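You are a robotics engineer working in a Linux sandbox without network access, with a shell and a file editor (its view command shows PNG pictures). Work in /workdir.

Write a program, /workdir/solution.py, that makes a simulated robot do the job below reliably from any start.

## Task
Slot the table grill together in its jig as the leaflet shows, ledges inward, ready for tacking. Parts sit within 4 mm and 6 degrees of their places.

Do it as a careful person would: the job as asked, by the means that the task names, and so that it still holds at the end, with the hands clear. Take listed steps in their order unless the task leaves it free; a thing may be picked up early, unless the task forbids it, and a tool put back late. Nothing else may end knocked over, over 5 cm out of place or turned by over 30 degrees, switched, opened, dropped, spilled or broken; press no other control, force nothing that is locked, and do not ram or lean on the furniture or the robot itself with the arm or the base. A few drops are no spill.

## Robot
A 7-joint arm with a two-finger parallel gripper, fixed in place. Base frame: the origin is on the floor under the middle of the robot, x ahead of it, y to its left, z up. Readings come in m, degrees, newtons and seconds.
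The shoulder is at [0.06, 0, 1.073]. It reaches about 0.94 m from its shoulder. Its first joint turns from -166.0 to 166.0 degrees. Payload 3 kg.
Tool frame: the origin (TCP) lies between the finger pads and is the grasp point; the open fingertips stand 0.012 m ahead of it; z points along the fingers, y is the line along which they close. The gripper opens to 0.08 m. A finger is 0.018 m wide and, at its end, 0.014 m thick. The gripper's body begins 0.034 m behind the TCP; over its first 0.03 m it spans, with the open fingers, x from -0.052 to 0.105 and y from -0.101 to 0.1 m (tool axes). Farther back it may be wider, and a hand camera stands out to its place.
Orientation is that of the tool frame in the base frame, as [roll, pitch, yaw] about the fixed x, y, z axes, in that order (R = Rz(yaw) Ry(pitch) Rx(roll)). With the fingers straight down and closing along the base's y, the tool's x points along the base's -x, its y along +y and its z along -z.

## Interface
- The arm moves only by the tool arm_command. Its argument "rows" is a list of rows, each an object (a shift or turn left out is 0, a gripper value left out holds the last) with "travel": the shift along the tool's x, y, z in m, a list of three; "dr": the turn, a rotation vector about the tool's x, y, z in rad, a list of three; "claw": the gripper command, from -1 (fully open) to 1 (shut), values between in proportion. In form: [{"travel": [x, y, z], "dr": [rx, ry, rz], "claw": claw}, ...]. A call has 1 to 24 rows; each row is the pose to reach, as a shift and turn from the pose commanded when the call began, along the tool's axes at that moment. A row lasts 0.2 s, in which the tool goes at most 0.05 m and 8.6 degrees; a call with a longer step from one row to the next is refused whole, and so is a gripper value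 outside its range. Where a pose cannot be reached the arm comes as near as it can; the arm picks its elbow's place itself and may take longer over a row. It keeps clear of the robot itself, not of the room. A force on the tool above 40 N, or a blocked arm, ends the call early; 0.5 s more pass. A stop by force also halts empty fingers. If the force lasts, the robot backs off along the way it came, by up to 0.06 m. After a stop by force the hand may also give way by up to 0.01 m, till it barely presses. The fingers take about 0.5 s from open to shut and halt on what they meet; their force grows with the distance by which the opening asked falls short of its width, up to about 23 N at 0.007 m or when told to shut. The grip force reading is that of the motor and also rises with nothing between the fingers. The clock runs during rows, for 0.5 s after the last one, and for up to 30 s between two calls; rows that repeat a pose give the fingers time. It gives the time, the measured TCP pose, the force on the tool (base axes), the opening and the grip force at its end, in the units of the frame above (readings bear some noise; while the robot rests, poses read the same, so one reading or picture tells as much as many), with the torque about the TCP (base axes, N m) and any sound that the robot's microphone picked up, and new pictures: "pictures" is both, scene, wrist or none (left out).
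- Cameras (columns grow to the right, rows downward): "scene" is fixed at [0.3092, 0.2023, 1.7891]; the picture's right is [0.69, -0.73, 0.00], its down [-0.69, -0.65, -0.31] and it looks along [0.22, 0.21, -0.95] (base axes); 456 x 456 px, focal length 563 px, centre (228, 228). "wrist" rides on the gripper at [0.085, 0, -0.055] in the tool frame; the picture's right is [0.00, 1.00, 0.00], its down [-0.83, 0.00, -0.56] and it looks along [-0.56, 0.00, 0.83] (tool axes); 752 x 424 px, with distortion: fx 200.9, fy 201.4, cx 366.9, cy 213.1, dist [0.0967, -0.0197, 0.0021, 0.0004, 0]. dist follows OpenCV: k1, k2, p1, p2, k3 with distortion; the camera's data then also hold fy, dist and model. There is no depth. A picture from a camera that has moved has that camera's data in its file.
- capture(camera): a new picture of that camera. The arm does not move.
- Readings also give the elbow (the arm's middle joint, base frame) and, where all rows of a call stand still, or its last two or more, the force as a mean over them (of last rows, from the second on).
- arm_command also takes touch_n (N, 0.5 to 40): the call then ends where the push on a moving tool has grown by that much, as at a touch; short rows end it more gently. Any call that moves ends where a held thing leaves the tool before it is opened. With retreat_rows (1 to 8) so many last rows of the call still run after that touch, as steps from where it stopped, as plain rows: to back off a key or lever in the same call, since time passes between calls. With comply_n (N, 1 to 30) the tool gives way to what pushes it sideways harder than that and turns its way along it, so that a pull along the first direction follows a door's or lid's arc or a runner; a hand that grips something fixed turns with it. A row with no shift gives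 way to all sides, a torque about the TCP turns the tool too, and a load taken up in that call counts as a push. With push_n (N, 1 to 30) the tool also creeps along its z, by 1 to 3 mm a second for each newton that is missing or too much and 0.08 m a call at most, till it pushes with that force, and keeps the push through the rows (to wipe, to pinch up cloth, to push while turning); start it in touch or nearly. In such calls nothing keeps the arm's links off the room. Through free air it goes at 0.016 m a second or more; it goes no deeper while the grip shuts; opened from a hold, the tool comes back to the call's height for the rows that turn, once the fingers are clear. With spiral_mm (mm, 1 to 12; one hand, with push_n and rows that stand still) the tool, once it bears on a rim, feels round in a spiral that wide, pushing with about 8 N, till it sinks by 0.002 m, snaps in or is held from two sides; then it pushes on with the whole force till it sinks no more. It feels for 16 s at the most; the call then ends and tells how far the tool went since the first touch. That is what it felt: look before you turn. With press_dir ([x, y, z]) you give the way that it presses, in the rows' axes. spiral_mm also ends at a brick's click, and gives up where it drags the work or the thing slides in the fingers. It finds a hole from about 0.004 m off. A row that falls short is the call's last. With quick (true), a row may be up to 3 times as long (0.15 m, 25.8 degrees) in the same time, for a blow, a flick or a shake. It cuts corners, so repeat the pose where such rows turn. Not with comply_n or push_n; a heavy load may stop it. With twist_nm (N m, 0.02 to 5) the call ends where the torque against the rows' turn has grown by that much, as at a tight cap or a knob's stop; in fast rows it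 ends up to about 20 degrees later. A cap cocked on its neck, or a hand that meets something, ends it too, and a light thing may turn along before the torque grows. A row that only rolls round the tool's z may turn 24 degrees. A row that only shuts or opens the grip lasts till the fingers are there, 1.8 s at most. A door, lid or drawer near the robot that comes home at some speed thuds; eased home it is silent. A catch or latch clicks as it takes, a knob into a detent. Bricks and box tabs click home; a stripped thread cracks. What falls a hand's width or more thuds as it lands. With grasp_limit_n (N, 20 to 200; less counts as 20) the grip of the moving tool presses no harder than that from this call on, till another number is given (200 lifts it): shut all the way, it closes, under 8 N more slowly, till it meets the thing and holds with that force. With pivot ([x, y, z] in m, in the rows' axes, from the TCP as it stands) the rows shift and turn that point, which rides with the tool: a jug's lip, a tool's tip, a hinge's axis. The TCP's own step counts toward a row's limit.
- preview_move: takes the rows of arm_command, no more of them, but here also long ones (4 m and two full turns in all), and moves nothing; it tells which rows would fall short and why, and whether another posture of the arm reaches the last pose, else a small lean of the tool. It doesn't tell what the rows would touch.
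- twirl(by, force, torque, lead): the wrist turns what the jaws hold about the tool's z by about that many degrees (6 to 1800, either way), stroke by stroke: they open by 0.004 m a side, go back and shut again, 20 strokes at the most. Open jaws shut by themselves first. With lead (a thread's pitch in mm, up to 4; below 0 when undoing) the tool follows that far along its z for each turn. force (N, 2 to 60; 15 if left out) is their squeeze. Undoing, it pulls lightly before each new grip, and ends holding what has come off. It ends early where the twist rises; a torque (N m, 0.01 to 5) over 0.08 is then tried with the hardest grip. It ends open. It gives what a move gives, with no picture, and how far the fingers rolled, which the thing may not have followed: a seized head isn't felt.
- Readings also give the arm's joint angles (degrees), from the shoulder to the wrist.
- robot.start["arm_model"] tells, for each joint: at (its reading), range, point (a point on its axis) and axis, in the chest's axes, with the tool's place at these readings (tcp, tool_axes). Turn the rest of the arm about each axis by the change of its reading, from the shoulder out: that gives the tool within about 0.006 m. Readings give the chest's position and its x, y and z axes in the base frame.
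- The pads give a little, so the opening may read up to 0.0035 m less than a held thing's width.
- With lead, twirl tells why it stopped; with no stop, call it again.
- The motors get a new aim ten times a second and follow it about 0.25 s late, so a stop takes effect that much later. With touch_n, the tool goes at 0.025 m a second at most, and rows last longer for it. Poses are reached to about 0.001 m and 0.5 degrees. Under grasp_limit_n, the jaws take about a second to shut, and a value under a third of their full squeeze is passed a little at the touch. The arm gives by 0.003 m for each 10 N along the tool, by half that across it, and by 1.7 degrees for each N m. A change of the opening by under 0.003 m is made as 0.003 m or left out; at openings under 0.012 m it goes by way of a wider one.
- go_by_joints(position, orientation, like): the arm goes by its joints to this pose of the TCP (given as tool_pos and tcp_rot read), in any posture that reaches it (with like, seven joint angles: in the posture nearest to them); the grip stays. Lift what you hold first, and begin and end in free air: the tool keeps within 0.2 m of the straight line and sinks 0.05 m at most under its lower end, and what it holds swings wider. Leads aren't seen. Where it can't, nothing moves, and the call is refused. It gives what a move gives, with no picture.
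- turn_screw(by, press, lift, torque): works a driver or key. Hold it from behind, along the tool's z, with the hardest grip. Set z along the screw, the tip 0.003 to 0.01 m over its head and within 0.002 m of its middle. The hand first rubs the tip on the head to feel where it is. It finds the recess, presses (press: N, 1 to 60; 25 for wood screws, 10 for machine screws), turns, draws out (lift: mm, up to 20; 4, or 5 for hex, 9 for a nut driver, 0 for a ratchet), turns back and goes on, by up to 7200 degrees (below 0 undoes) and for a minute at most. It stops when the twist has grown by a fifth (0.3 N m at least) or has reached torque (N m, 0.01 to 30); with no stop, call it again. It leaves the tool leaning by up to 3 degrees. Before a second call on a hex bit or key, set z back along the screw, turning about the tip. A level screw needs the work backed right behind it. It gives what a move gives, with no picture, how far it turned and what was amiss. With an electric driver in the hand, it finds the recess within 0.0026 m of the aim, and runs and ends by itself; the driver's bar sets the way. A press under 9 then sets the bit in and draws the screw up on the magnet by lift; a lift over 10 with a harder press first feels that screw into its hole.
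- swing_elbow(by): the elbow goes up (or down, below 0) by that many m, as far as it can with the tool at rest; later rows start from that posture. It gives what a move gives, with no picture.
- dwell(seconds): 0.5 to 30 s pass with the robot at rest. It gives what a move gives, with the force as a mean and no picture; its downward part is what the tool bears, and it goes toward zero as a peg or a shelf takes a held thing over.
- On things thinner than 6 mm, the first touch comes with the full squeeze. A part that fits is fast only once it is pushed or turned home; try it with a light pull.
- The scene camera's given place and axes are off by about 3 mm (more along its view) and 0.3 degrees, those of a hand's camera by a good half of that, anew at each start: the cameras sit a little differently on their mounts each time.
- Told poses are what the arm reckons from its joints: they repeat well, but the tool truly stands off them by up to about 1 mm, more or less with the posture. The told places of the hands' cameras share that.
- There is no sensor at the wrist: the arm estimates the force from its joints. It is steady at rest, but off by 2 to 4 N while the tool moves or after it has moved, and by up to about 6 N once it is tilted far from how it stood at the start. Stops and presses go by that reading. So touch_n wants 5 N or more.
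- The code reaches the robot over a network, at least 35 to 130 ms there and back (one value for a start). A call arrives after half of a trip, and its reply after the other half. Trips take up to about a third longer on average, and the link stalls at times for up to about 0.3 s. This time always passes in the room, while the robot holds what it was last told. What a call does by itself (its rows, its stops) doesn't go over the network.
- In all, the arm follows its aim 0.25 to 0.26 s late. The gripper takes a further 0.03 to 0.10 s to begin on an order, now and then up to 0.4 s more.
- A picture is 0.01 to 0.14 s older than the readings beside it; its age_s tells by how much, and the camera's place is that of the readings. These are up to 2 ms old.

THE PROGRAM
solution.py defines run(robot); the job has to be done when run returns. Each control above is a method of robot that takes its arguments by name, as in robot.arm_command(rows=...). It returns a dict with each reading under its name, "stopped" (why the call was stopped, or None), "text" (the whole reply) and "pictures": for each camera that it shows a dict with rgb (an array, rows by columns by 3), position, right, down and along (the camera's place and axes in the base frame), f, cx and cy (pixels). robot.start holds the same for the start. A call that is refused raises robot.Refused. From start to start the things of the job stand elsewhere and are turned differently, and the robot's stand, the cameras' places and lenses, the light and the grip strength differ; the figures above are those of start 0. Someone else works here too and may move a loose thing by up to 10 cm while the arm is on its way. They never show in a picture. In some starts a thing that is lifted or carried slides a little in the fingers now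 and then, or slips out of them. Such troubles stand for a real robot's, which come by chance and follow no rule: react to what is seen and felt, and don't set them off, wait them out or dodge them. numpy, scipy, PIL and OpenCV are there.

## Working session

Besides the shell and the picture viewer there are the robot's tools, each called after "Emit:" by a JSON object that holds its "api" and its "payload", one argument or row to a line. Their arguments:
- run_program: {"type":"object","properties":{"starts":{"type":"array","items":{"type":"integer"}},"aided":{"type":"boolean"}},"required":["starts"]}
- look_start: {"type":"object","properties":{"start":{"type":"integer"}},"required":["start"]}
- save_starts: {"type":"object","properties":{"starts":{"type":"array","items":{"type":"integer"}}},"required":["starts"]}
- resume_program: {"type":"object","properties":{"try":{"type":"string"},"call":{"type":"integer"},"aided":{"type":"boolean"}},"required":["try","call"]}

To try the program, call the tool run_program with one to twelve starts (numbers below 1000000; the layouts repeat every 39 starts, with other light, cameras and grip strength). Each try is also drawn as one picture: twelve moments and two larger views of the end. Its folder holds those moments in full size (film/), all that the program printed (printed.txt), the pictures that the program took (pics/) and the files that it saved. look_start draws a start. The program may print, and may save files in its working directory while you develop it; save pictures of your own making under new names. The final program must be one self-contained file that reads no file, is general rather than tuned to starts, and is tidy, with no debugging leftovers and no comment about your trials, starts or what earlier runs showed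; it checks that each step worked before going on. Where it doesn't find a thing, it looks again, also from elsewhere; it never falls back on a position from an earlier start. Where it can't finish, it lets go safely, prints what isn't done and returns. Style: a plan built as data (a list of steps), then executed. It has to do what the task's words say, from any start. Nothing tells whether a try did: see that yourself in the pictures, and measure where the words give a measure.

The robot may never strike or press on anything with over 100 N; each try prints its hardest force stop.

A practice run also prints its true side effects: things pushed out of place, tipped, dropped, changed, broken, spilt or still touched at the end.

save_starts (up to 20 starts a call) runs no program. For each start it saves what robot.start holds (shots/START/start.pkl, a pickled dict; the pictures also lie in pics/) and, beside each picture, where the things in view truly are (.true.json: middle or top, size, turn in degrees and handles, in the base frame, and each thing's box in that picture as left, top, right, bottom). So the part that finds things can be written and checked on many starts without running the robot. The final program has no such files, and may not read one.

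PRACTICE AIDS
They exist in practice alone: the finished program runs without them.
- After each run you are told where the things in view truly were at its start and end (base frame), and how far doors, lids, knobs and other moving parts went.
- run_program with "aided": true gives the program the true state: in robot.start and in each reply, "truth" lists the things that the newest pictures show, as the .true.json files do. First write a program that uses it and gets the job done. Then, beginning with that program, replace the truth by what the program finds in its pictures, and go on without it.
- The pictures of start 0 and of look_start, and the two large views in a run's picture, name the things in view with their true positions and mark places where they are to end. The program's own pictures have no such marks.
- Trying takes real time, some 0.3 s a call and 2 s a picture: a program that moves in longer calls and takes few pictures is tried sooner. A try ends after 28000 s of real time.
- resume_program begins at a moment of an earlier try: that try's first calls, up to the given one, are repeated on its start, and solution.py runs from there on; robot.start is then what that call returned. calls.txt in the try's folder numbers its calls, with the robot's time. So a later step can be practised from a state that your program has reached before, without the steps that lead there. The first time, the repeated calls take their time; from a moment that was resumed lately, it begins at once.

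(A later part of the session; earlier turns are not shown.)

Emit:
{"api": "run_program", "payload": {
  "starts": [28,7,24,22,35,36,37,38],
  "aided": true
}}

```text
start 28: the program ran to its end; ended at 1071 s after 308 calls; force stops 0; side effects: none; picture: runs/019_start28/film.png
truly, at the start (base frame, m): end plate middle [0.655, 0.099, 0.798], turned 0.0 degrees; side plate middle [0.655, 0.187, 0.778], turned 0.0 degrees; grill handle middle [0.496, -0.01, 0.752], turned 77.0 degrees; end plate middle [0.655, 0.056, 0.798], turned 0.0 degrees; side plate middle [0.655, 0.144, 0.778], turned 0.0 degrees; grill handle middle [0.524, -0.112, 0.752], turned -167.0 degrees; charcoal plate middle [0.761, -0.308, 0.754], turned -160.0 degrees; grill rod middle [0.561, -0.242, 0.745], turned -74.0 degrees; grill rod middle [0.787, -0.043, 0.745], turned 97.0 degrees; grill rod middle [0.533, -0.472, 0.745], turned 165.0 degrees; grill rod middle [0.508, -0.343, 0.759], turned -177.0 degrees; grill rod middle [0.55, -0.425, 0.76], turned 0.0 degrees
truly, at the end (base frame, m): end plate middle [0.655, 0.099, 0.798], turned 0.0 degrees; side plate middle [0.655, 0.187, 0.778], turned 0.0 degrees; grill handle middle [0.496, -0.01, 0.752], turned 77.0 degrees; end plate middle [0.655, 0.056, 0.798], turned 0.0 degrees; side plate middle [0.655, 0.144, 0.778], turned 0.0 degrees; grill handle middle [0.524, -0.112, 0.752], turned -167.0 degrees; charcoal plate middle [0.761, -0.308, 0.754], turned -160.0 degrees; grill rod middle [0.561, -0.242, 0.745], turned -74.0 degrees; grill rod middle [0.815, -0.143, 0.745], turned 98.0 degrees; grill rod middle [0.533, -0.472, 0.745], turned 165.0 degrees; grill rod middle [0.508, -0.343, 0.759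], turned -177.0 degrees; grill rod middle [0.55, -0.425, 0.76], turned 0.0 degrees; short mitred tube middle [0.511, -0.504, 0.75], turned 0.0 degrees; long mitred tube middle [0.686, -0.505, 0.75], turned 0.0 degrees; short mitred tube middle [0.535, -0.554, 0.75], turned 0.0 degrees; long mitred tube middle [0.71, -0.554, 0.75], turned 0.0 degrees
clear the jig: there is no room to grasp the rod
clear the jig: there is no room to grasp the rod
clear the jig: there is no room to grasp the rod
clear the jig: there is no room to grasp the rod
clear the jig: there is no room to grasp the rod
clear the jig: there is no room to grasp the rod
clear the jig: there is no room to grasp the rod
clear the jig: there is no room to grasp the rod
clear the jig: there is no room to grasp the rod
Not done: clear the jig, fit the right end plate, fit the left end plate, fit the far side plate, fit the near side plate, fit the charcoal plate, fit rod 1, fit rod 2, fit rod 3, fit rod 4, fit rod 5, fit the right handle, fit the left handle
time 1070.7 cpu 681 views 147 calls 307

start 7: the program ran to its end; ended at 1127 s after 370 calls; force stops 1, the hardest at 40 N; side effects: none; picture: runs/019_start7/film.png
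truly, at the start (base frame, m): end plate middle [0.322, 0.604, 0.798], turned 45.0 degrees; side plate middle [0.26, 0.666, 0.778], turned 45.0 degrees; grill handle middle [0.288, 0.427, 0.752], turned 135.0 degrees; end plate middle [0.353, 0.573, 0.798], turned 45.0 degrees; side plate middle [0.291, 0.636, 0.778], turned 45.0 degrees; grill handle middle [0.441, 0.279, 0.752], turned -170.0 degrees; charcoal plate middle [0.684, 0.349, 0.754], turned 45.0 degrees; grill rod middle [0.75, 0.229, 0.745], turned -146.0 degrees; grill rod middle [0.6, 0.153, 0.748], turned 117.0 degrees; grill rod middle [0.592, 0.436, 0.753], turned 15.0 degrees; grill rod middle [0.497, 0.473, 0.753], turned 55.0 degrees; grill rod middle [0.704, 0.11, 0.745], turned -135.0 degrees; short mitred tube middle [0.663, 0.094, 0.75], turned 45.0 degrees; leaflet middle [0.725, 0.644, 0.873], turned -52.0 degrees; long mitred tube middle [0.786, 0.218, 0.75], turned 45.0 degrees
truly, at the end (base frame, m): end plate middle [0.432, 0.523, 0.8], turned -135.0 degrees; side plate middle [0.442, 0.428, 0.82], turned 135.0 degrees; grill handle middle [0.288, 0.427, 0.752], turned 135.0 degrees; end plate middle [0.537, 0.418, 0.8], turned 45.0 degrees; side plate middle [0.527, 0.513, 0.82], turned 135.0 degrees; grill handle middle [0.441, 0.279, 0.752], turned -170.0 degrees; charcoal plate middle [0.484, 0.47, 0.807], turned -45.0 degrees; grill rod middle [0.466, 0.491, 0.849], turned 45.0 degrees; grill rod middle [0.486, 0.471, 0.849], turned -135.0 degrees; grill rod middle [0.505, 0.45, 0.849], turned -135.0 degrees; grill rod middle [0.525, 0.431, 0.849], turned 45.0 degrees; grill rod middle [0.68, 0.093, 0.745], turned -135.0 degrees; locating peg middle [0.79, 0.061, 0.772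], turned -49.0 degrees; locating peg middle [0.754, 0.027, 0.772], turned -49.0 degrees; locating peg middle [0.822, 0.095, 0.772], turned -47.0 degrees; short mitred tube middle [0.699, 0.057, 0.75], turned 45.0 degrees
fit rod 5: the fingers met something on the way to the rod
fit rod 5: the fingers met something on the way to the rod
fit rod 5: the fingers met something on the way to the rod
fit rod 5: the fingers met something on the way to the rod
fit rod 5: the fingers met something on the way to the rod
fit rod 5: the fingers met something on the way to the rod
fit rod 5: the fingers met something on the way to the rod
fit rod 5: the fingers met something on the way to the rod
fit rod 5: the fingers met something on the way to the rod
Not done: fit rod 5, fit the right handle, fit the left handle, check the grill
time 1126.9 cpu 520 views 94 calls 369

start 24: the program ran to its end; ended at 863 s after 378 calls; force stops 0; side effects: none; picture: runs/019_start24/film.png
truly, at the start (base frame, m): end plate middle [0.252, 0.604, 0.798], turned 45.0 degrees; side plate middle [0.19, 0.666, 0.778], turned 45.0 degrees; grill handle middle [0.227, 0.427, 0.752], turned 115.0 degrees; end plate middle [0.282, 0.573, 0.798], turned 45.0 degrees; side plate middle [0.22, 0.636, 0.778], turned 45.0 degrees; grill handle middle [0.312, 0.331, 0.752], turned -115.0 degrees; charcoal plate middle [0.636, 0.305, 0.754], turned 135.0 degrees; grill rod middle [0.606, 0.078, 0.745], turned 47.0 degrees; grill rod middle [0.389, 0.185, 0.745], turned -45.0 degrees; grill rod middle [0.47, 0.43, 0.753], turned -18.0 degrees; grill rod middle [0.52, 0.187, 0.76], turned 45.0 degrees; grill rod middle [0.548, 0.159, 0.76], turned 45.0 degrees
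truly, at the end (base frame, m): end plate middle [0.361, 0.522, 0.8], turned -135.0 degrees; side plate middle [0.371, 0.427, 0.82], turned 135.0 degrees; grill handle middle [0.34, 0.544, 0.84], turned 135.0 degrees; end plate middle [0.466, 0.418, 0.8], turned 45.0 degrees; side plate middle [0.456, 0.513, 0.82], turned 135.0 degrees; grill handle middle [0.488, 0.396, 0.84], turned -45.0 degrees; charcoal plate middle [0.413, 0.471, 0.807], turned 135.0 degrees; grill rod middle [0.375, 0.51, 0.849], turned 45.0 degrees; grill rod middle [0.395, 0.491, 0.849], turned -134.0 degrees; grill rod middle [0.454, 0.431, 0.849], turned -135.0 degrees; grill rod middle [0.434, 0.45, 0.849], turned 45.0 degrees; grill rod middle [0.415, 0.471, 0.849], turned 45.0 degrees; leaflet middle [0.579, 0.639, 0.873], turned -49.0 degrees; long mitred tube middle [0.716, 0.218, 0.75], turned 45.0 degrees; short mitred tube middle [0.592, 0.094, 0.75], turned 45.0 degrees
fit rod 5: the fingers met something on the way to the rod
fit rod 5: the fingers met something on the way to the rod
fit rod 5: the fingers met something on the way to the rod
fit the left handle: the fingers missed the handle
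The grill is slotted together.
time 863.3 cpu 262 views 88 calls 377

start 22: the program ran to its end; ended at 669 s after 317 calls; force stops 0; side effects: none; picture: runs/019_start22/film.png
truly, at the start (base frame, m): end plate middle [0.322, 0.675, 0.798], turned 45.0 degrees; side plate middle [0.26, 0.737, 0.778], turned 45.0 degrees; grill handle middle [0.315, 0.47, 0.752], turned 131.0 degrees; end plate middle [0.353, 0.644, 0.798], turned 45.0 degrees; side plate middle [0.291, 0.706, 0.778], turned 45.0 degrees; grill handle middle [0.227, 0.566, 0.752], turned 141.0 degrees; charcoal plate middle [0.728, 0.411, 0.754], turned -32.0 degrees; grill rod middle [0.532, 0.527, 0.753], turned -76.0 degrees; grill rod middle [0.586, 0.635, 0.749], turned -81.0 degrees; grill rod middle [0.42, 0.393, 0.745], turned 143.0 degrees; grill rod middle [0.59, 0.258, 0.76], turned 45.0 degrees; grill rod middle [0.664, 0.245, 0.745], turned 52.0 degrees
truly, at the end (base frame, m): end plate middle [0.432, 0.593, 0.8], turned -135.0 degrees; side plate middle [0.442, 0.498, 0.82], turned 135.0 degrees; grill handle middle [0.558, 0.467, 0.84], turned -45.0 degrees; end plate middle [0.537, 0.488, 0.8], turned 45.0 degrees; side plate middle [0.527, 0.583, 0.82], turned 135.0 degrees; grill handle middle [0.41, 0.615, 0.84], turned 135.0 degrees; charcoal plate middle [0.484, 0.541, 0.807], turned -45.0 degrees; grill rod middle [0.486, 0.541, 0.849], turned -135.0 degrees; grill rod middle [0.504, 0.521, 0.849], turned -135.0 degrees; grill rod middle [0.525, 0.501, 0.849], turned 45.0 degrees; grill rod middle [0.466, 0.561, 0.849], turned 45.0 degrees; grill rod middle [0.446, 0.582, 0.849], turned 45.0 degrees; leaflet middle [0.724, 0.731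, 0.873], turned -45.0 degrees; long mitred tube middle [0.786, 0.288, 0.75], turned 45.0 degrees; short mitred tube middle [0.663, 0.165, 0.75], turned 45.0 degrees
The grill is slotted together.
time 669.0 cpu 162 views 80 calls 316

start 35: the program ran to its end; ended at 765 s after 341 calls; force stops 0; side effects: none; picture: runs/019_start35/film.png
truly, at the start (base frame, m): end plate middle [0.287, 0.568, 0.798], turned 45.0 degrees; side plate middle [0.225, 0.631, 0.778], turned 45.0 degrees; grill handle middle [0.214, 0.44, 0.752], turned 16.0 degrees; end plate middle [0.318, 0.538, 0.798], turned 45.0 degrees; side plate middle [0.255, 0.6, 0.778], turned 45.0 degrees; grill handle middle [0.295, 0.33, 0.752], turned -74.0 degrees; charcoal plate middle [0.627, 0.297, 0.754], turned -35.0 degrees; grill rod middle [0.36, 0.546, 0.745], turned -144.0 degrees; grill rod middle [0.443, 0.117, 0.745], turned 137.0 degrees; grill rod middle [0.416, 0.232, 0.745], turned -140.0 degrees; grill rod middle [0.491, 0.436, 0.753], turned -56.0 degrees; grill rod middle [0.723, 0.209, 0.745], turned 40.0 degrees; short mitred tube middle [0.627, 0.059, 0.75], turned 45.0 degrees; short mitred tube middle [0.664, 0.022, 0.75], turned 45.0 degrees; locating peg middle [0.686, -0.042, 0.772], turned -45.0 degrees; locating peg middle [0.72, -0.008, 0.772], turned -45.0 degrees
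truly, at the end (base frame, m): end plate middle [0.397, 0.487, 0.8], turned -135.0 degrees; side plate middle [0.407, 0.392, 0.82], turned 135.0 degrees; grill handle middle [0.523, 0.361, 0.84], turned -45.0 degrees; end plate middle [0.502, 0.383, 0.8], turned 45.0 degrees; side plate middle [0.492, 0.478, 0.82], turned 135.0 degrees; grill handle middle [0.375, 0.509, 0.84], turned 135.0 degrees; charcoal plate middle [0.45, 0.435, 0.807], turned -45.0 degrees; grill rod middle [0.47, 0.415, 0.849], turned -135.0 degrees; grill rod middle [0.449, 0.435, 0.849], turned 45.0 degrees; grill rod middle [0.43, 0.455, 0.849], turned 45.0 degrees; grill rod middle [0.49, 0.396, 0.849], turned -135.0 degrees; grill rod middle [0.41, 0.475, 0.849], turned -135.0 degrees; leaflet middle [0.676, 0.654, 0.873], turned -40.0 degrees; long mitred tube middle [0.751, 0.182, 0.75], turned 45.0 degrees; short mitred tube middle [0.627, 0.059, 0.75], turned 45.0 degrees
clear the jig: the fingers missed the rod
The grill is slotted together.
time 764.9 cpu 223 views 79 calls 340

start 36: the program ran to its end; ended at 735 s after 314 calls; force stops 0; side effects: none; picture: runs/019_start36/film.png
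truly, at the start (base frame, m): end plate middle [0.216, 0.498, 0.798], turned 45.0 degrees; side plate middle [0.154, 0.56, 0.778], turned 45.0 degrees; grill handle middle [0.122, 0.362, 0.752], turned -133.0 degrees; end plate middle [0.247, 0.467, 0.798], turned 45.0 degrees; side plate middle [0.185, 0.53, 0.778], turned 45.0 degrees; grill handle middle [0.293, 0.203, 0.752], turned -124.0 degrees; charcoal plate middle [0.562, 0.232, 0.754], turned -45.0 degrees; grill rod middle [0.438, 0.331, 0.753], turned 85.0 degrees; grill rod middle [0.386, 0.185, 0.745], turned -33.0 degrees; grill rod middle [0.623, 0.129, 0.745], turned 44.0 degrees; grill rod middle [0.426, 0.026, 0.745], turned 144.0 degrees; grill rod middle [0.249, 0.163, 0.745], turned -49.0 degrees; short mitred tube middle [0.556, -0.012, 0.75], turned 45.0 degrees; long mitred tube middle [0.68, 0.112, 0.75], turned 45.0 degrees; short mitred tube middle [0.593, -0.049, 0.75], turned 45.0 degrees; locating peg middle [0.649, -0.079, 0.772], turned -45.0 degrees
truly, at the end (base frame, m): end plate middle [0.326, 0.416, 0.8], turned -135.0 degrees; side plate middle [0.336, 0.321, 0.82], turned 135.0 degrees; grill handle middle [0.304, 0.438, 0.84], turned 135.0 degrees; end plate middle [0.43, 0.311, 0.8], turned 45.0 degrees; side plate middle [0.421, 0.406, 0.82], turned 135.0 degrees; grill handle middle [0.452, 0.29, 0.84], turned -45.0 degrees; charcoal plate middle [0.378, 0.364, 0.807], turned 135.0 degrees; grill rod middle [0.419, 0.324, 0.849], turned 45.0 degrees; grill rod middle [0.399, 0.344, 0.849], turned 45.0 degrees; grill rod middle [0.379, 0.364, 0.849], turned 45.0 degrees; grill rod middle [0.359, 0.384, 0.849], turned 45.0 degrees; grill rod middle [0.337, 0.403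, 0.849], turned 45.0 degrees; leaflet middle [0.618, 0.472, 0.873], turned -35.0 degrees; long mitred tube middle [0.68, 0.112, 0.75], turned 45.0 degrees; short mitred tube middle [0.556, -0.012, 0.75], turned 45.0 degrees
clear the jig: the rod is not where it was
The grill is slotted together.
time 735.2 cpu 209 views 86 calls 313

start 37: the program ran to its end; ended at 1554 s after 670 calls; force stops 0; side effects: none; picture: runs/019_start37/film.png
truly, at the start (base frame, m): end plate middle [0.605, 0.049, 0.798], turned 0.0 degrees; side plate middle [0.605, 0.137, 0.778], turned 0.0 degrees; grill handle middle [0.447, -0.014, 0.752], turned 123.0 degrees; end plate middle [0.605, 0.006, 0.798], turned 0.0 degrees; side plate middle [0.605, 0.094, 0.778], turned 0.0 degrees; grill handle middle [0.438, -0.237, 0.752], turned -2.0 degrees; charcoal plate middle [0.725, -0.418, 0.754], turned -112.0 degrees; grill rod middle [0.503, -0.173, 0.745], turned 101.0 degrees; grill rod middle [0.5, -0.355, 0.76], turned 0.0 degrees; grill rod middle [0.5, -0.395, 0.76], turned 0.0 degrees; grill rod middle [0.632, -0.146, 0.753], turned -153.0 degrees; grill rod middle [0.531, -0.554, 0.745], turned 106.0 degrees
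truly, at the end (base frame, m): end plate middle [0.625, -0.086, 0.801], turned 180.0 degrees; side plate middle [0.565, -0.16, 0.82], turned 90.0 degrees; grill handle middle [0.509, -0.133, 0.754], turned 99.0 degrees; end plate middle [0.625, -0.234, 0.801], turned 0.0 degrees; side plate middle [0.685, -0.16, 0.82], turned 90.0 degrees; grill handle middle [0.437, -0.229, 0.752], turned 5.0 degrees; charcoal plate middle [0.624, -0.161, 0.807], turned 90.0 degrees; grill rod middle [0.625, -0.133, 0.849], turned 0.0 degrees; grill rod middle [0.626, -0.189, 0.849], turned 0.0 degrees; grill rod middle [0.626, -0.161, 0.849], turned 0.0 degrees; grill rod middle [0.623, -0.217, 0.849], turned 180.0 degrees; grill rod middle [0.627, -0.105, 0.849], turned 0.0 degrees; short mitred tube middle [0.457, -0.557, 0.75], turned 7.0 degrees; long mitred tube middle [0.66, -0.552, 0.75], turned 0.0 degrees; short mitred tube middle [0.463, -0.609, 0.75], turned 7.0 degrees; long mitred tube middle [0.66, -0.604, 0.75], turned 0.0 degrees
clear the jig: the rod is not where it was
clear the jig: the part slipped out of the fingers
fit rod 1: the part slipped out of the fingers
fit the right handle: the part slipped out of the fingers
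fit the right handle: there is no room to grasp the handle
fit the right handle: there is no room to grasp the handle
fit the right handle: there is no room to grasp the handle
fit the right handle: there is no room to grasp the handle
fit the right handle: there is no room to grasp the handle
fit the right handle: there is no room to grasp the handle
fit the right handle: there is no room to grasp the handle
fit the right handle: there is no room to grasp the handle
Not done: fit the right handle, fit the left handle
time 1553.8 cpu 431 views 261 calls 669

start 38: the program ran to its end; ended at 1168 s after 332 calls; force stops 0; side effects: none; picture: runs/019_start38/film.png
truly, at the start (base frame, m): end plate middle [0.393, 0.604, 0.798], turned 45.0 degrees; side plate middle [0.331, 0.666, 0.778], turned 45.0 degrees; grill handle middle [0.283, 0.48, 0.752], turned 177.0 degrees; end plate middle [0.424, 0.573, 0.798], turned 45.0 degrees; side plate middle [0.361, 0.636, 0.778], turned 45.0 degrees; grill handle middle [0.402, 0.384, 0.752], turned -115.0 degrees; charcoal plate middle [0.748, 0.377, 0.754], turned 54.0 degrees; grill rod middle [0.509, 0.276, 0.745], turned 37.0 degrees; grill rod middle [0.554, 0.493, 0.753], turned -35.0 degrees; grill rod middle [0.633, 0.216, 0.76], turned 45.0 degrees; grill rod middle [0.651, 0.526, 0.745], turned -47.0 degrees; grill rod middle [0.722, 0.192, 0.759], turned -128.0 degrees
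truly, at the end (base frame, m): end plate middle [0.393, 0.604, 0.798], turned 45.0 degrees; side plate middle [0.331, 0.666, 0.778], turned 45.0 degrees; grill handle middle [0.283, 0.48, 0.752], turned 177.0 degrees; end plate middle [0.424, 0.573, 0.798], turned 45.0 degrees; side plate middle [0.361, 0.636, 0.778], turned 45.0 degrees; grill handle middle [0.402, 0.384, 0.752], turned -115.0 degrees; charcoal plate middle [0.766, 0.358, 0.754], turned 43.0 degrees; grill rod middle [0.509, 0.276, 0.745], turned 37.0 degrees; grill rod middle [0.604, 0.245, 0.76], turned -135.0 degrees; grill rod middle [0.633, 0.216, 0.76], turned 45.0 degrees; grill rod middle [0.714, 0.489, 0.745], turned -48.0 degrees; grill rod middle [0.722, 0.192, 0.759], turned -128.0 degrees; short mitred tube middle [0.733, 0.094, 0.75], turned 45.0 degrees; long mitred tube middle [0.857, 0.218, 0.75], turned 45.0 degrees; short mitred tube middle [0.77, 0.057, 0.75], turned 45.0 degrees; long mitred tube middle [0.894, 0.181, 0.75], turned 45.0 degrees
clear the jig: there is no room to grasp the rod
clear the jig: there is no room to grasp the rod
clear the jig: there is no room to grasp the rod
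clear the jig: there is no room to grasp the rod
clear the jig: there is no room to grasp the rod
clear the jig: there is no room to grasp the rod
clear the jig: there is no room to grasp the rod
clear the jig: there is no room to grasp the rod
clear the jig: there is no room to grasp the rod
Not done: clear the jig, fit the right end plate, fit the left end plate, fit the far side plate, fit the near side plate, fit the charcoal plate, fit rod 1, fit rod 2, fit rod 3, fit rod 4, fit rod 5, fit the right handle, fit the left handle
time 1168.2 cpu 717 views 150 calls 331
```

```bash
cd /workdir && for s in 28 7 38 24; do echo == $s; grep -n -A7 '  drag ROD' runs/019_start$s/log.txt | grep -v '\-\-' | cut -c1-165 | sed 's/ J \[.*//' | head -17; done; grep -n 'pick ROD\|plan_drag ->\|STOP' runs/019_start7/log.txt | tail -26 | cut -c1-150
```

```text
== 28
67: 110.0 c40    drag ROD(112.4 66.7 6.0 | 96.3 0.7 0.0)s1.00 (112.7 36.7 23.4 | -173.5 10.0 -179.2) [  17.6 -159.     0. ]
68- 142.9 c41        . 12 tool(113.1 36.6 43.8 | 6.7 -9.8 -0.9) F [-1.4, -0.6, 0.7] gap 0.0 28.8N
69- 145.3 c42        . 9 tool(113.0 37.5 23.9 | 6.7 -9.8 -0.9) F [-1.7, -0.2, 0.8] gap 0.0 28.6N
70- 150.7 c43        . 24 tool(131.2 -92.9 13.9 | 6.7 -9.8 -0.5) F [-3.1, 7.6, 6.6] gap 0.0 29.0N
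71- 152.2 c44        . 5 tool(129.9 -97.0 40.0 | 6.7 -9.8 -0.9) F [-0.9, -0.1, -1.8] gap 0.0 28.8N
72- 153.0 c45        . 1 tool(131.2 -92.9 43.9 | 6.6 -9.9 -0.4) F [-0.5, 1.0, -0.4] gap 0.0 28.5N
73- 153.0 c45    locate ROD(130.0 -92.4 6.0 | 96.3 0.7 0.0)s1.00
74- 154.7 c46        . 5 tool(131.4 -92.5 135.6 | 6.6 -10.0 -0.4) F [-0.3, -0.3, -1.6] gap 0.0 28.2N
== 7
568: 636.4 c267   drag ROD(-99.7 -410.2 6.4 | 0.0 0.5 -0.0)s0.82 (-39.6 -413.2 22.9 | -90.1 10.0 179.5) [-50.  -0.   0.]
569- 669.1 c268       . 22 tool(-39.6 -413.0 42.5 | 89.8 -10.3 0.6) F [-0.3, -0.3, 0.5] gap 0.0 29.0N
570- 671.6 c269       . 9 tool(-38.9 -413.4 24.1 | 89.7 -9.7 0.3) F [0.8, 0.1, 4.2] gap 0.0 29.3N
571- 674.4 c270       . 11 tool(-87.5 -413.4 22.8 | 90.4 -9.0 0.4) F [4.0, 1.0, 7.5] gap 0.0 28.9N
572- 676.3 c271       . 6 tool(-90.0 -412.8 48.6 | 89.7 -10.1 0.5) F [-0.2, 1.2, 0.7] gap 0.0 29.8N
573- 677.1 c272       . 1 tool(-87.6 -413.3 53.3 | 90.8 -9.0 0.4) F [-0.9, 1.4, 0.7] gap 0.0 29.3N
574- 677.1 c272   locate ROD(-149.7 -410.2 6.4 | 0.0 0.5 -0.0)s0.82
575- 679.0 c273       . 5 tool(-87.7 -413.2 135.0 | 90.7 -9.0 0.4) F [-0.7, -1.1, -0.2] gap 0.0 29.2N
601: 727.2 c288   drag ROD(-112.2 -409.3 5.9 | 0.3 0.4 -0.0)s0.82 (-112.0 -416.3 22.9 | -89.8 10.0 179.6) [-50.   -0.3   0. ]
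602- 758.2 c289       . 22 tool(-112.3 -416.3 43.0 | 90.2 -10.2 0.3) F [-1.2, 2.9, 1.5] gap 0.0 29.3N
603- 760.7 c290       . 9 tool(-112.1 -416.0 23.0 | 90.2 -10.1 0.3) F [0.0, 0.8, 2.9] gap 0.0 29.5N
604- 763.6 c291       . 11 tool(-160.1 -416.7 20.9 | 91.1 -9.1 0.4) F [2.8, 2.7, 8.4] gap 0.0 29.7N
605- 765.3 c292       . 5 tool(-162.8 -416.0 47.9 | 90.2 -10.1 0.3) F [-1.6, 0.7, 0.9] gap 0.0 29.6N
606- 766.2 c293       . 1 tool(-159.7 -416.7 50.1 | 91.1 -9.2 0.7) F [0.1, 1.9, -1.1] gap 0.0 29.2N
607- 766.2 c293   locate ROD(-162.2 -409.6 5.9 | 0.3 0.4 -0.0)s0.82
608- 768.0 c294       . 5 tool(-160.1 -417.2 134.9 | 91.1 -9.2 0.6) F [-2.1, 2.8, -0.1] gap 0.0 29.1N
629: 808.6 c305   drag ROD(-136.2 -406.5 7.2 | 0.2 1.6 0.0)s0.82 (-135.7 -413.5 24.2 | -90.1 10.0 178.4) [-30.   -0.1   0. ]
== 38
99: 147.6 c56    drag ROD(106.6 -27.3 6.4 | 88.2 1.0 0.0)s1.00 (107.6 -27.0 23.4 | -1.6 -10.0 179.0) [  -3.7 -119.9    0. ]
100- 183.0 c57        . 24 tool(112.4 -26.8 134.3 | 161.9 10.1 -2.1) F [0.2, 0.6, -1.4] gap 0.0 16.5N
101- 185.4 c58        . 9 tool(107.7 -26.3 43.6 | 178.5 10.1 0.9) F [1.0, -1.8, -0.1] gap 0.0 16.6N
102- 187.8 c59        . 9 tool(107.5 -26.5 23.3 | 178.5 10.1 0.9) F [0.1, -0.8, 0.4] gap 0.0 16.7N
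103- 192.9 c60        . 22 tool(107.0 -144.1 14.4 | 178.4 10.1 0.4) F [-5.3, 2.1, 6.0] gap 0.0 16.9N
104- 194.5 c61        . 5 tool(106.0 -146.9 39.8 | 178.5 10.1 0.9) F [-0.9, -1.1, -0.9] gap 0.0 16.6N
105- 195.3 c62        . 1 tool(106.8 -143.6 44.5 | 178.5 10.1 0.9) F [-0.6, -1.4, -0.2] gap 0.0 16.6N
106- 195.3 c62    locate ROD(102.9 -147.2 6.4 | 88.2 1.0 0.0)s1.00
== 24
579: 565.0 c267   drag ROD(-141.8 -412.6 6.6 | 1.9 -1.2 -0.0)s0.75 (-142.0 -416.6 23.9 | -88.1 0.0 -178.8) [50.   1.7  0. ]
580- 579.6 c268       . 21 tool(-142.5 -417.4 45.7 | 91.7 0.2 -1.1) F [-0.4, -0.1, 0.2] gap 0.0 21.0N
581- 580.4 c269       . 1 tool(-142.2 -416.5 44.8 | 91.7 0.2 -1.1) F [-0.3, -0.4, 0.2] gap 0.0 21.2N
582- 582.7 c270       . 9 tool(-141.7 -416.9 24.9 | 91.7 0.2 -1.1) F [-0.3, -0.7, -0.2] gap 0.0 21.1N
583- 585.5 c271       . 11 tool(-92.3 -415.7 22.5 | 91.7 0.3 -1.0) F [-3.8, -3.8, 8.2] gap 0.0 21.4N
584- 587.1 c272       . 5 tool(-92.0 -414.5 49.1 | 91.7 0.3 -1.2) F [0.2, -0.5, -2.0] gap 0.0 20.7N
585- 587.9 c273       . 1 tool(-92.6 -415.8 52.3 | 91.7 0.2 -1.1) F [-1.1, -0.8, -1.7] gap 0.0 21.0N
586- 587.9 c273   locate ROD(-91.8 -410.9 6.6 | 1.9 -1.2 -0.0)s0.75
643: 676.2 c302   drag ROD(-94.0 -411.9 5.9 | 2.1 -0.7 -0.0)s0.75 (-94.0 -415.9 23.2 | -87.9 0.0 -179.3) [-50.   -1.8  -0. ]
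644- 711.0 c303       . 21 tool(-94.4 -416.2 43.0 | 92.2 -0.2 -0.3) F [-1.2, 0.0, -0.5] gap 0.0 21.0N
645- 713.4 c304       . 9 tool(-94.4 -415.2 22.5 | 92.2 -0.2 -0.3) F [-0.6, -0.3, -0.2] gap 0.0 20.4N
646- 716.2 c305       . 11 tool(-142.1 -418.5 22.5 | 92.2 -0.0 -0.5) F [1.5, 3.3, 9.2] gap 0.0 21.0N
647- 717.9 c306       . 6 tool(-144.8 -417.9 47.9 | 92.2 -0.2 -0.3) F [0.1, 0.1, -1.7] gap 0.0 21.6N
648- 718.7 c307       . 1 tool(-142.1 -418.2 52.2 | 92.2 -0.2 -0.3) F [-0.6, -0.8, -1.4] gap 0.0 21.4N
649- 718.7 c307   locate ROD(-143.9 -413.7 5.9 | 2.1 -0.7 -0.0)s0.75
650- 720.4 c308       . 5 tool(-142.3 -418.4 135.4 | 92.2 -0.0 -0.4) F [-1.0, 0.5, -2.4] gap 0.0 21.6N
519: 545.0 c244   pick ROD(-99.5 -410.5 6.7 | -0.1 0.3 0.0)s0.82 G(37.6 0.0 9.3 | 0.0 10.0 0.0) o22 c3.2
521: 552.5 c246       STOP stopped in row 9: touch tool(-61.0 -410.3 22.0 | -0.3 10.3 -0.3) F [-1.4, 1.5, 1.2] gap 21.8 []
534: 563.4 c251   pick ROD(-99.7 -410.5 7.1 | -0.1 0.2 0.0)s0.82 G(37.6 0.0 9.3 | 0.0 10.0 0.0) o22 c3.2
537: 579.8 c254       STOP stopped in row 9: touch tool(-61.6 -411.0 23.4 | -0.1 10.0 0.4) F [-1.2, 1.6, 1.0] gap 22.6 []
550: 593.4 c259   plan_drag -> None  cpu 8
551: 593.4 c259   pick ROD(-99.7 -410.2 6.7 | -0.0 0.5 0.0)s0.82 G(49.6 0.0 9.3 | 0.0 10.0 0.0) o22 c4.4
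554: 620.6 c262       STOP stopped in row 6: touch tool(-49.6 -410.2 34.0 | 0.3 10.7 -0.2) F [-0.5, 0.4, 3.1] gap 22.6 []
567: 636.4 c267   plan_drag -> [(-39.6 -413.2 22.9 | -90.1 10.0 179.5), [-50.  -0.   0.]]  cpu 11
585: 695.2 c281   pick ROD(-112.2 -409.3 5.5 | 0.3 0.3 0.0)s0.82 G(37.6 0.0 9.3 | 0.0 10.0 0.0) o22 c3.2
587: 710.6 c283       STOP stopped in row 8: touch tool(-73.7 -409.5 24.2 | 0.4 10.3 -0.2) F [-0.5, 2.1, 3.1] gap 22.2 []
600: 727.2 c288   plan_drag -> [(-112.0 -416.3 22.9 | -89.8 10.0 179.6), [-50.   -0.3   0. ]]  cpu 10
613: 775.8 c298   pick ROD(-136.2 -406.4 6.2 | -0.2 0.2 0.0)s0.82 G(-79.9 -0.8 13.7 | 0.0 -30.0 3.0) o22 c17.6
615: 790.7 c300       STOP stopped in row 7: touch tool(-215.4 -406.7 31.2 | -0.0 -29.8 2.9) F [-1.1, 0.1, 1.6] gap 22.2 []
628: 808.6 c305   plan_drag -> [(-135.7 -413.5 24.2 | -90.1 10.0 178.4), [-30.   -0.1   0. ]]  cpu 14
642: 861.5 c316   pick ROD(-144.9 -404.8 6.1 | -0.2 0.3 0.0)s0.82 G(-75.7 0.0 10.2 | 0.0 -20.0 0.0) o22 c9.6
644: 879.7 c318       STOP stopped in row 7: touch tool(-220.4 -405.0 29.8 | -0.3 -19.7 0.1) F [-0.2, 1.2, 2.1] gap 21.8 []
658: 896.3 c323   plan_drag -> None  cpu 15
659: 896.3 c323   pick ROD(-144.2 -404.7 5.4 | -0.3 0.0 0.0)s0.82 G(-73.9 -0.6 10.6 | 0.0 -10.0 3.0) o22 c8.9
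661: 931.2 c325       STOP stopped in row 6: touch tool(-218.4 -403.8 30.3 | -0.0 -9.9 2.8) F [-1.5, 0.5, 1.2] gap 22.6 []
674: 948.3 c330   plan_drag -> [(-144.5 -416.1 23.5 | -90.2 10.0 -180.0), [120.   -0.5   0. ]]  cpu 18
679: 989.0 c334       STOP stopped in row 9: the force on the tool passed its limit at 40 N (the readings are from after the stop) tool(-107.4 -417.2 
692:1007.8 c344   pick ROD(-119.4 -406.5 6.4 | 0.1 0.8 0.0)s0.82 G(37.6 0.0 9.3 | 0.0 10.0 0.0) o22 c3.2
694:1022.8 c346       STOP stopped in row 8: touch tool(-80.9 -407.7 25.4 | -0.3 10.5 -0.5) F [-1.5, 0.5, 3.4] gap 22.6 []
707:1042.1 c351   plan_drag -> [(-119.1 -413.7 23.3 | -90.1 10.0 179.0), [-50.   -0.1   0. ]]  cpu 18
726:1103.5 c366   pick ROD(-128.4 -405.7 6.7 | 0.2 1.2 0.0)s0.82 G(49.6 0.0 9.3 | 0.0 10.0 0.0) o22 c4.4
728:1124.8 c368       STOP stopped in row 9: touch tool(-77.8 -406.3 23.9 | -0.2 10.9 -0.9) F [-2.0, -0.3, 2.0] gap 22.2 []grep: warning: stray \ before -
grep: warning: stray \ before -
grep: warning: stray \ before -
grep: warning: stray \ before -
```

```bash
cd /workdir; wc -l src/*.py; ls dev runs | head -100; cat dev/build.sh
```

```text
  281 src/10_geometry.py
  226 src/20_views.py
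  348 src/30_find.py
  175 src/35_volume.py
  165 src/40_arm.py
  110 src/50_grasps.py
  607 src/60_job.py
 1912 total
dev:
L.sh
a_.py
b_.py
ba.py
build.sh
core.py
d.py
e.py
e1.py
e10.py
e2.py
e3.py
e4.py
e5.py
e6.py
e7.py
e8.py
e9.py
geo.py
lay.py
lib0.py
m1.py
m2.py
m3.py
m4.py
m5.py
prog.py
sheet.py
sub.py
t_hand.py
t_log.py
t_survey.py
x.py

runs:
002_start1
004_start0
005_start0
006_start0
007_start0
008_start0
009_start0
009_start24
009_start35
009_start7
010_start0
011_start0
012_start0
013_start0
014_start1
014_start2
014_start3
015_start1
015_start2
015_start4
015_start5
016_start4
016_start5
017_start10
017_start11
017_start12
017_start13
017_start6
017_start7
017_start8
017_start9
018_start10
018_start11
018_start12
018_start22
018_start24
018_start28
018_start7
018_start8
019_start22
019_start24
019_start28
019_start35
019_start36
019_start37
019_start38
019_start7
#!/bin/bash
# build.sh [tail.py]: solution.py from src parts (+ optional development tail)
cd /workdir; cat src/*.py > dev/prog.py
cat dev/prog.py $1 > solution.py
python -m py_compile solution.py && wc -l solution.py
```

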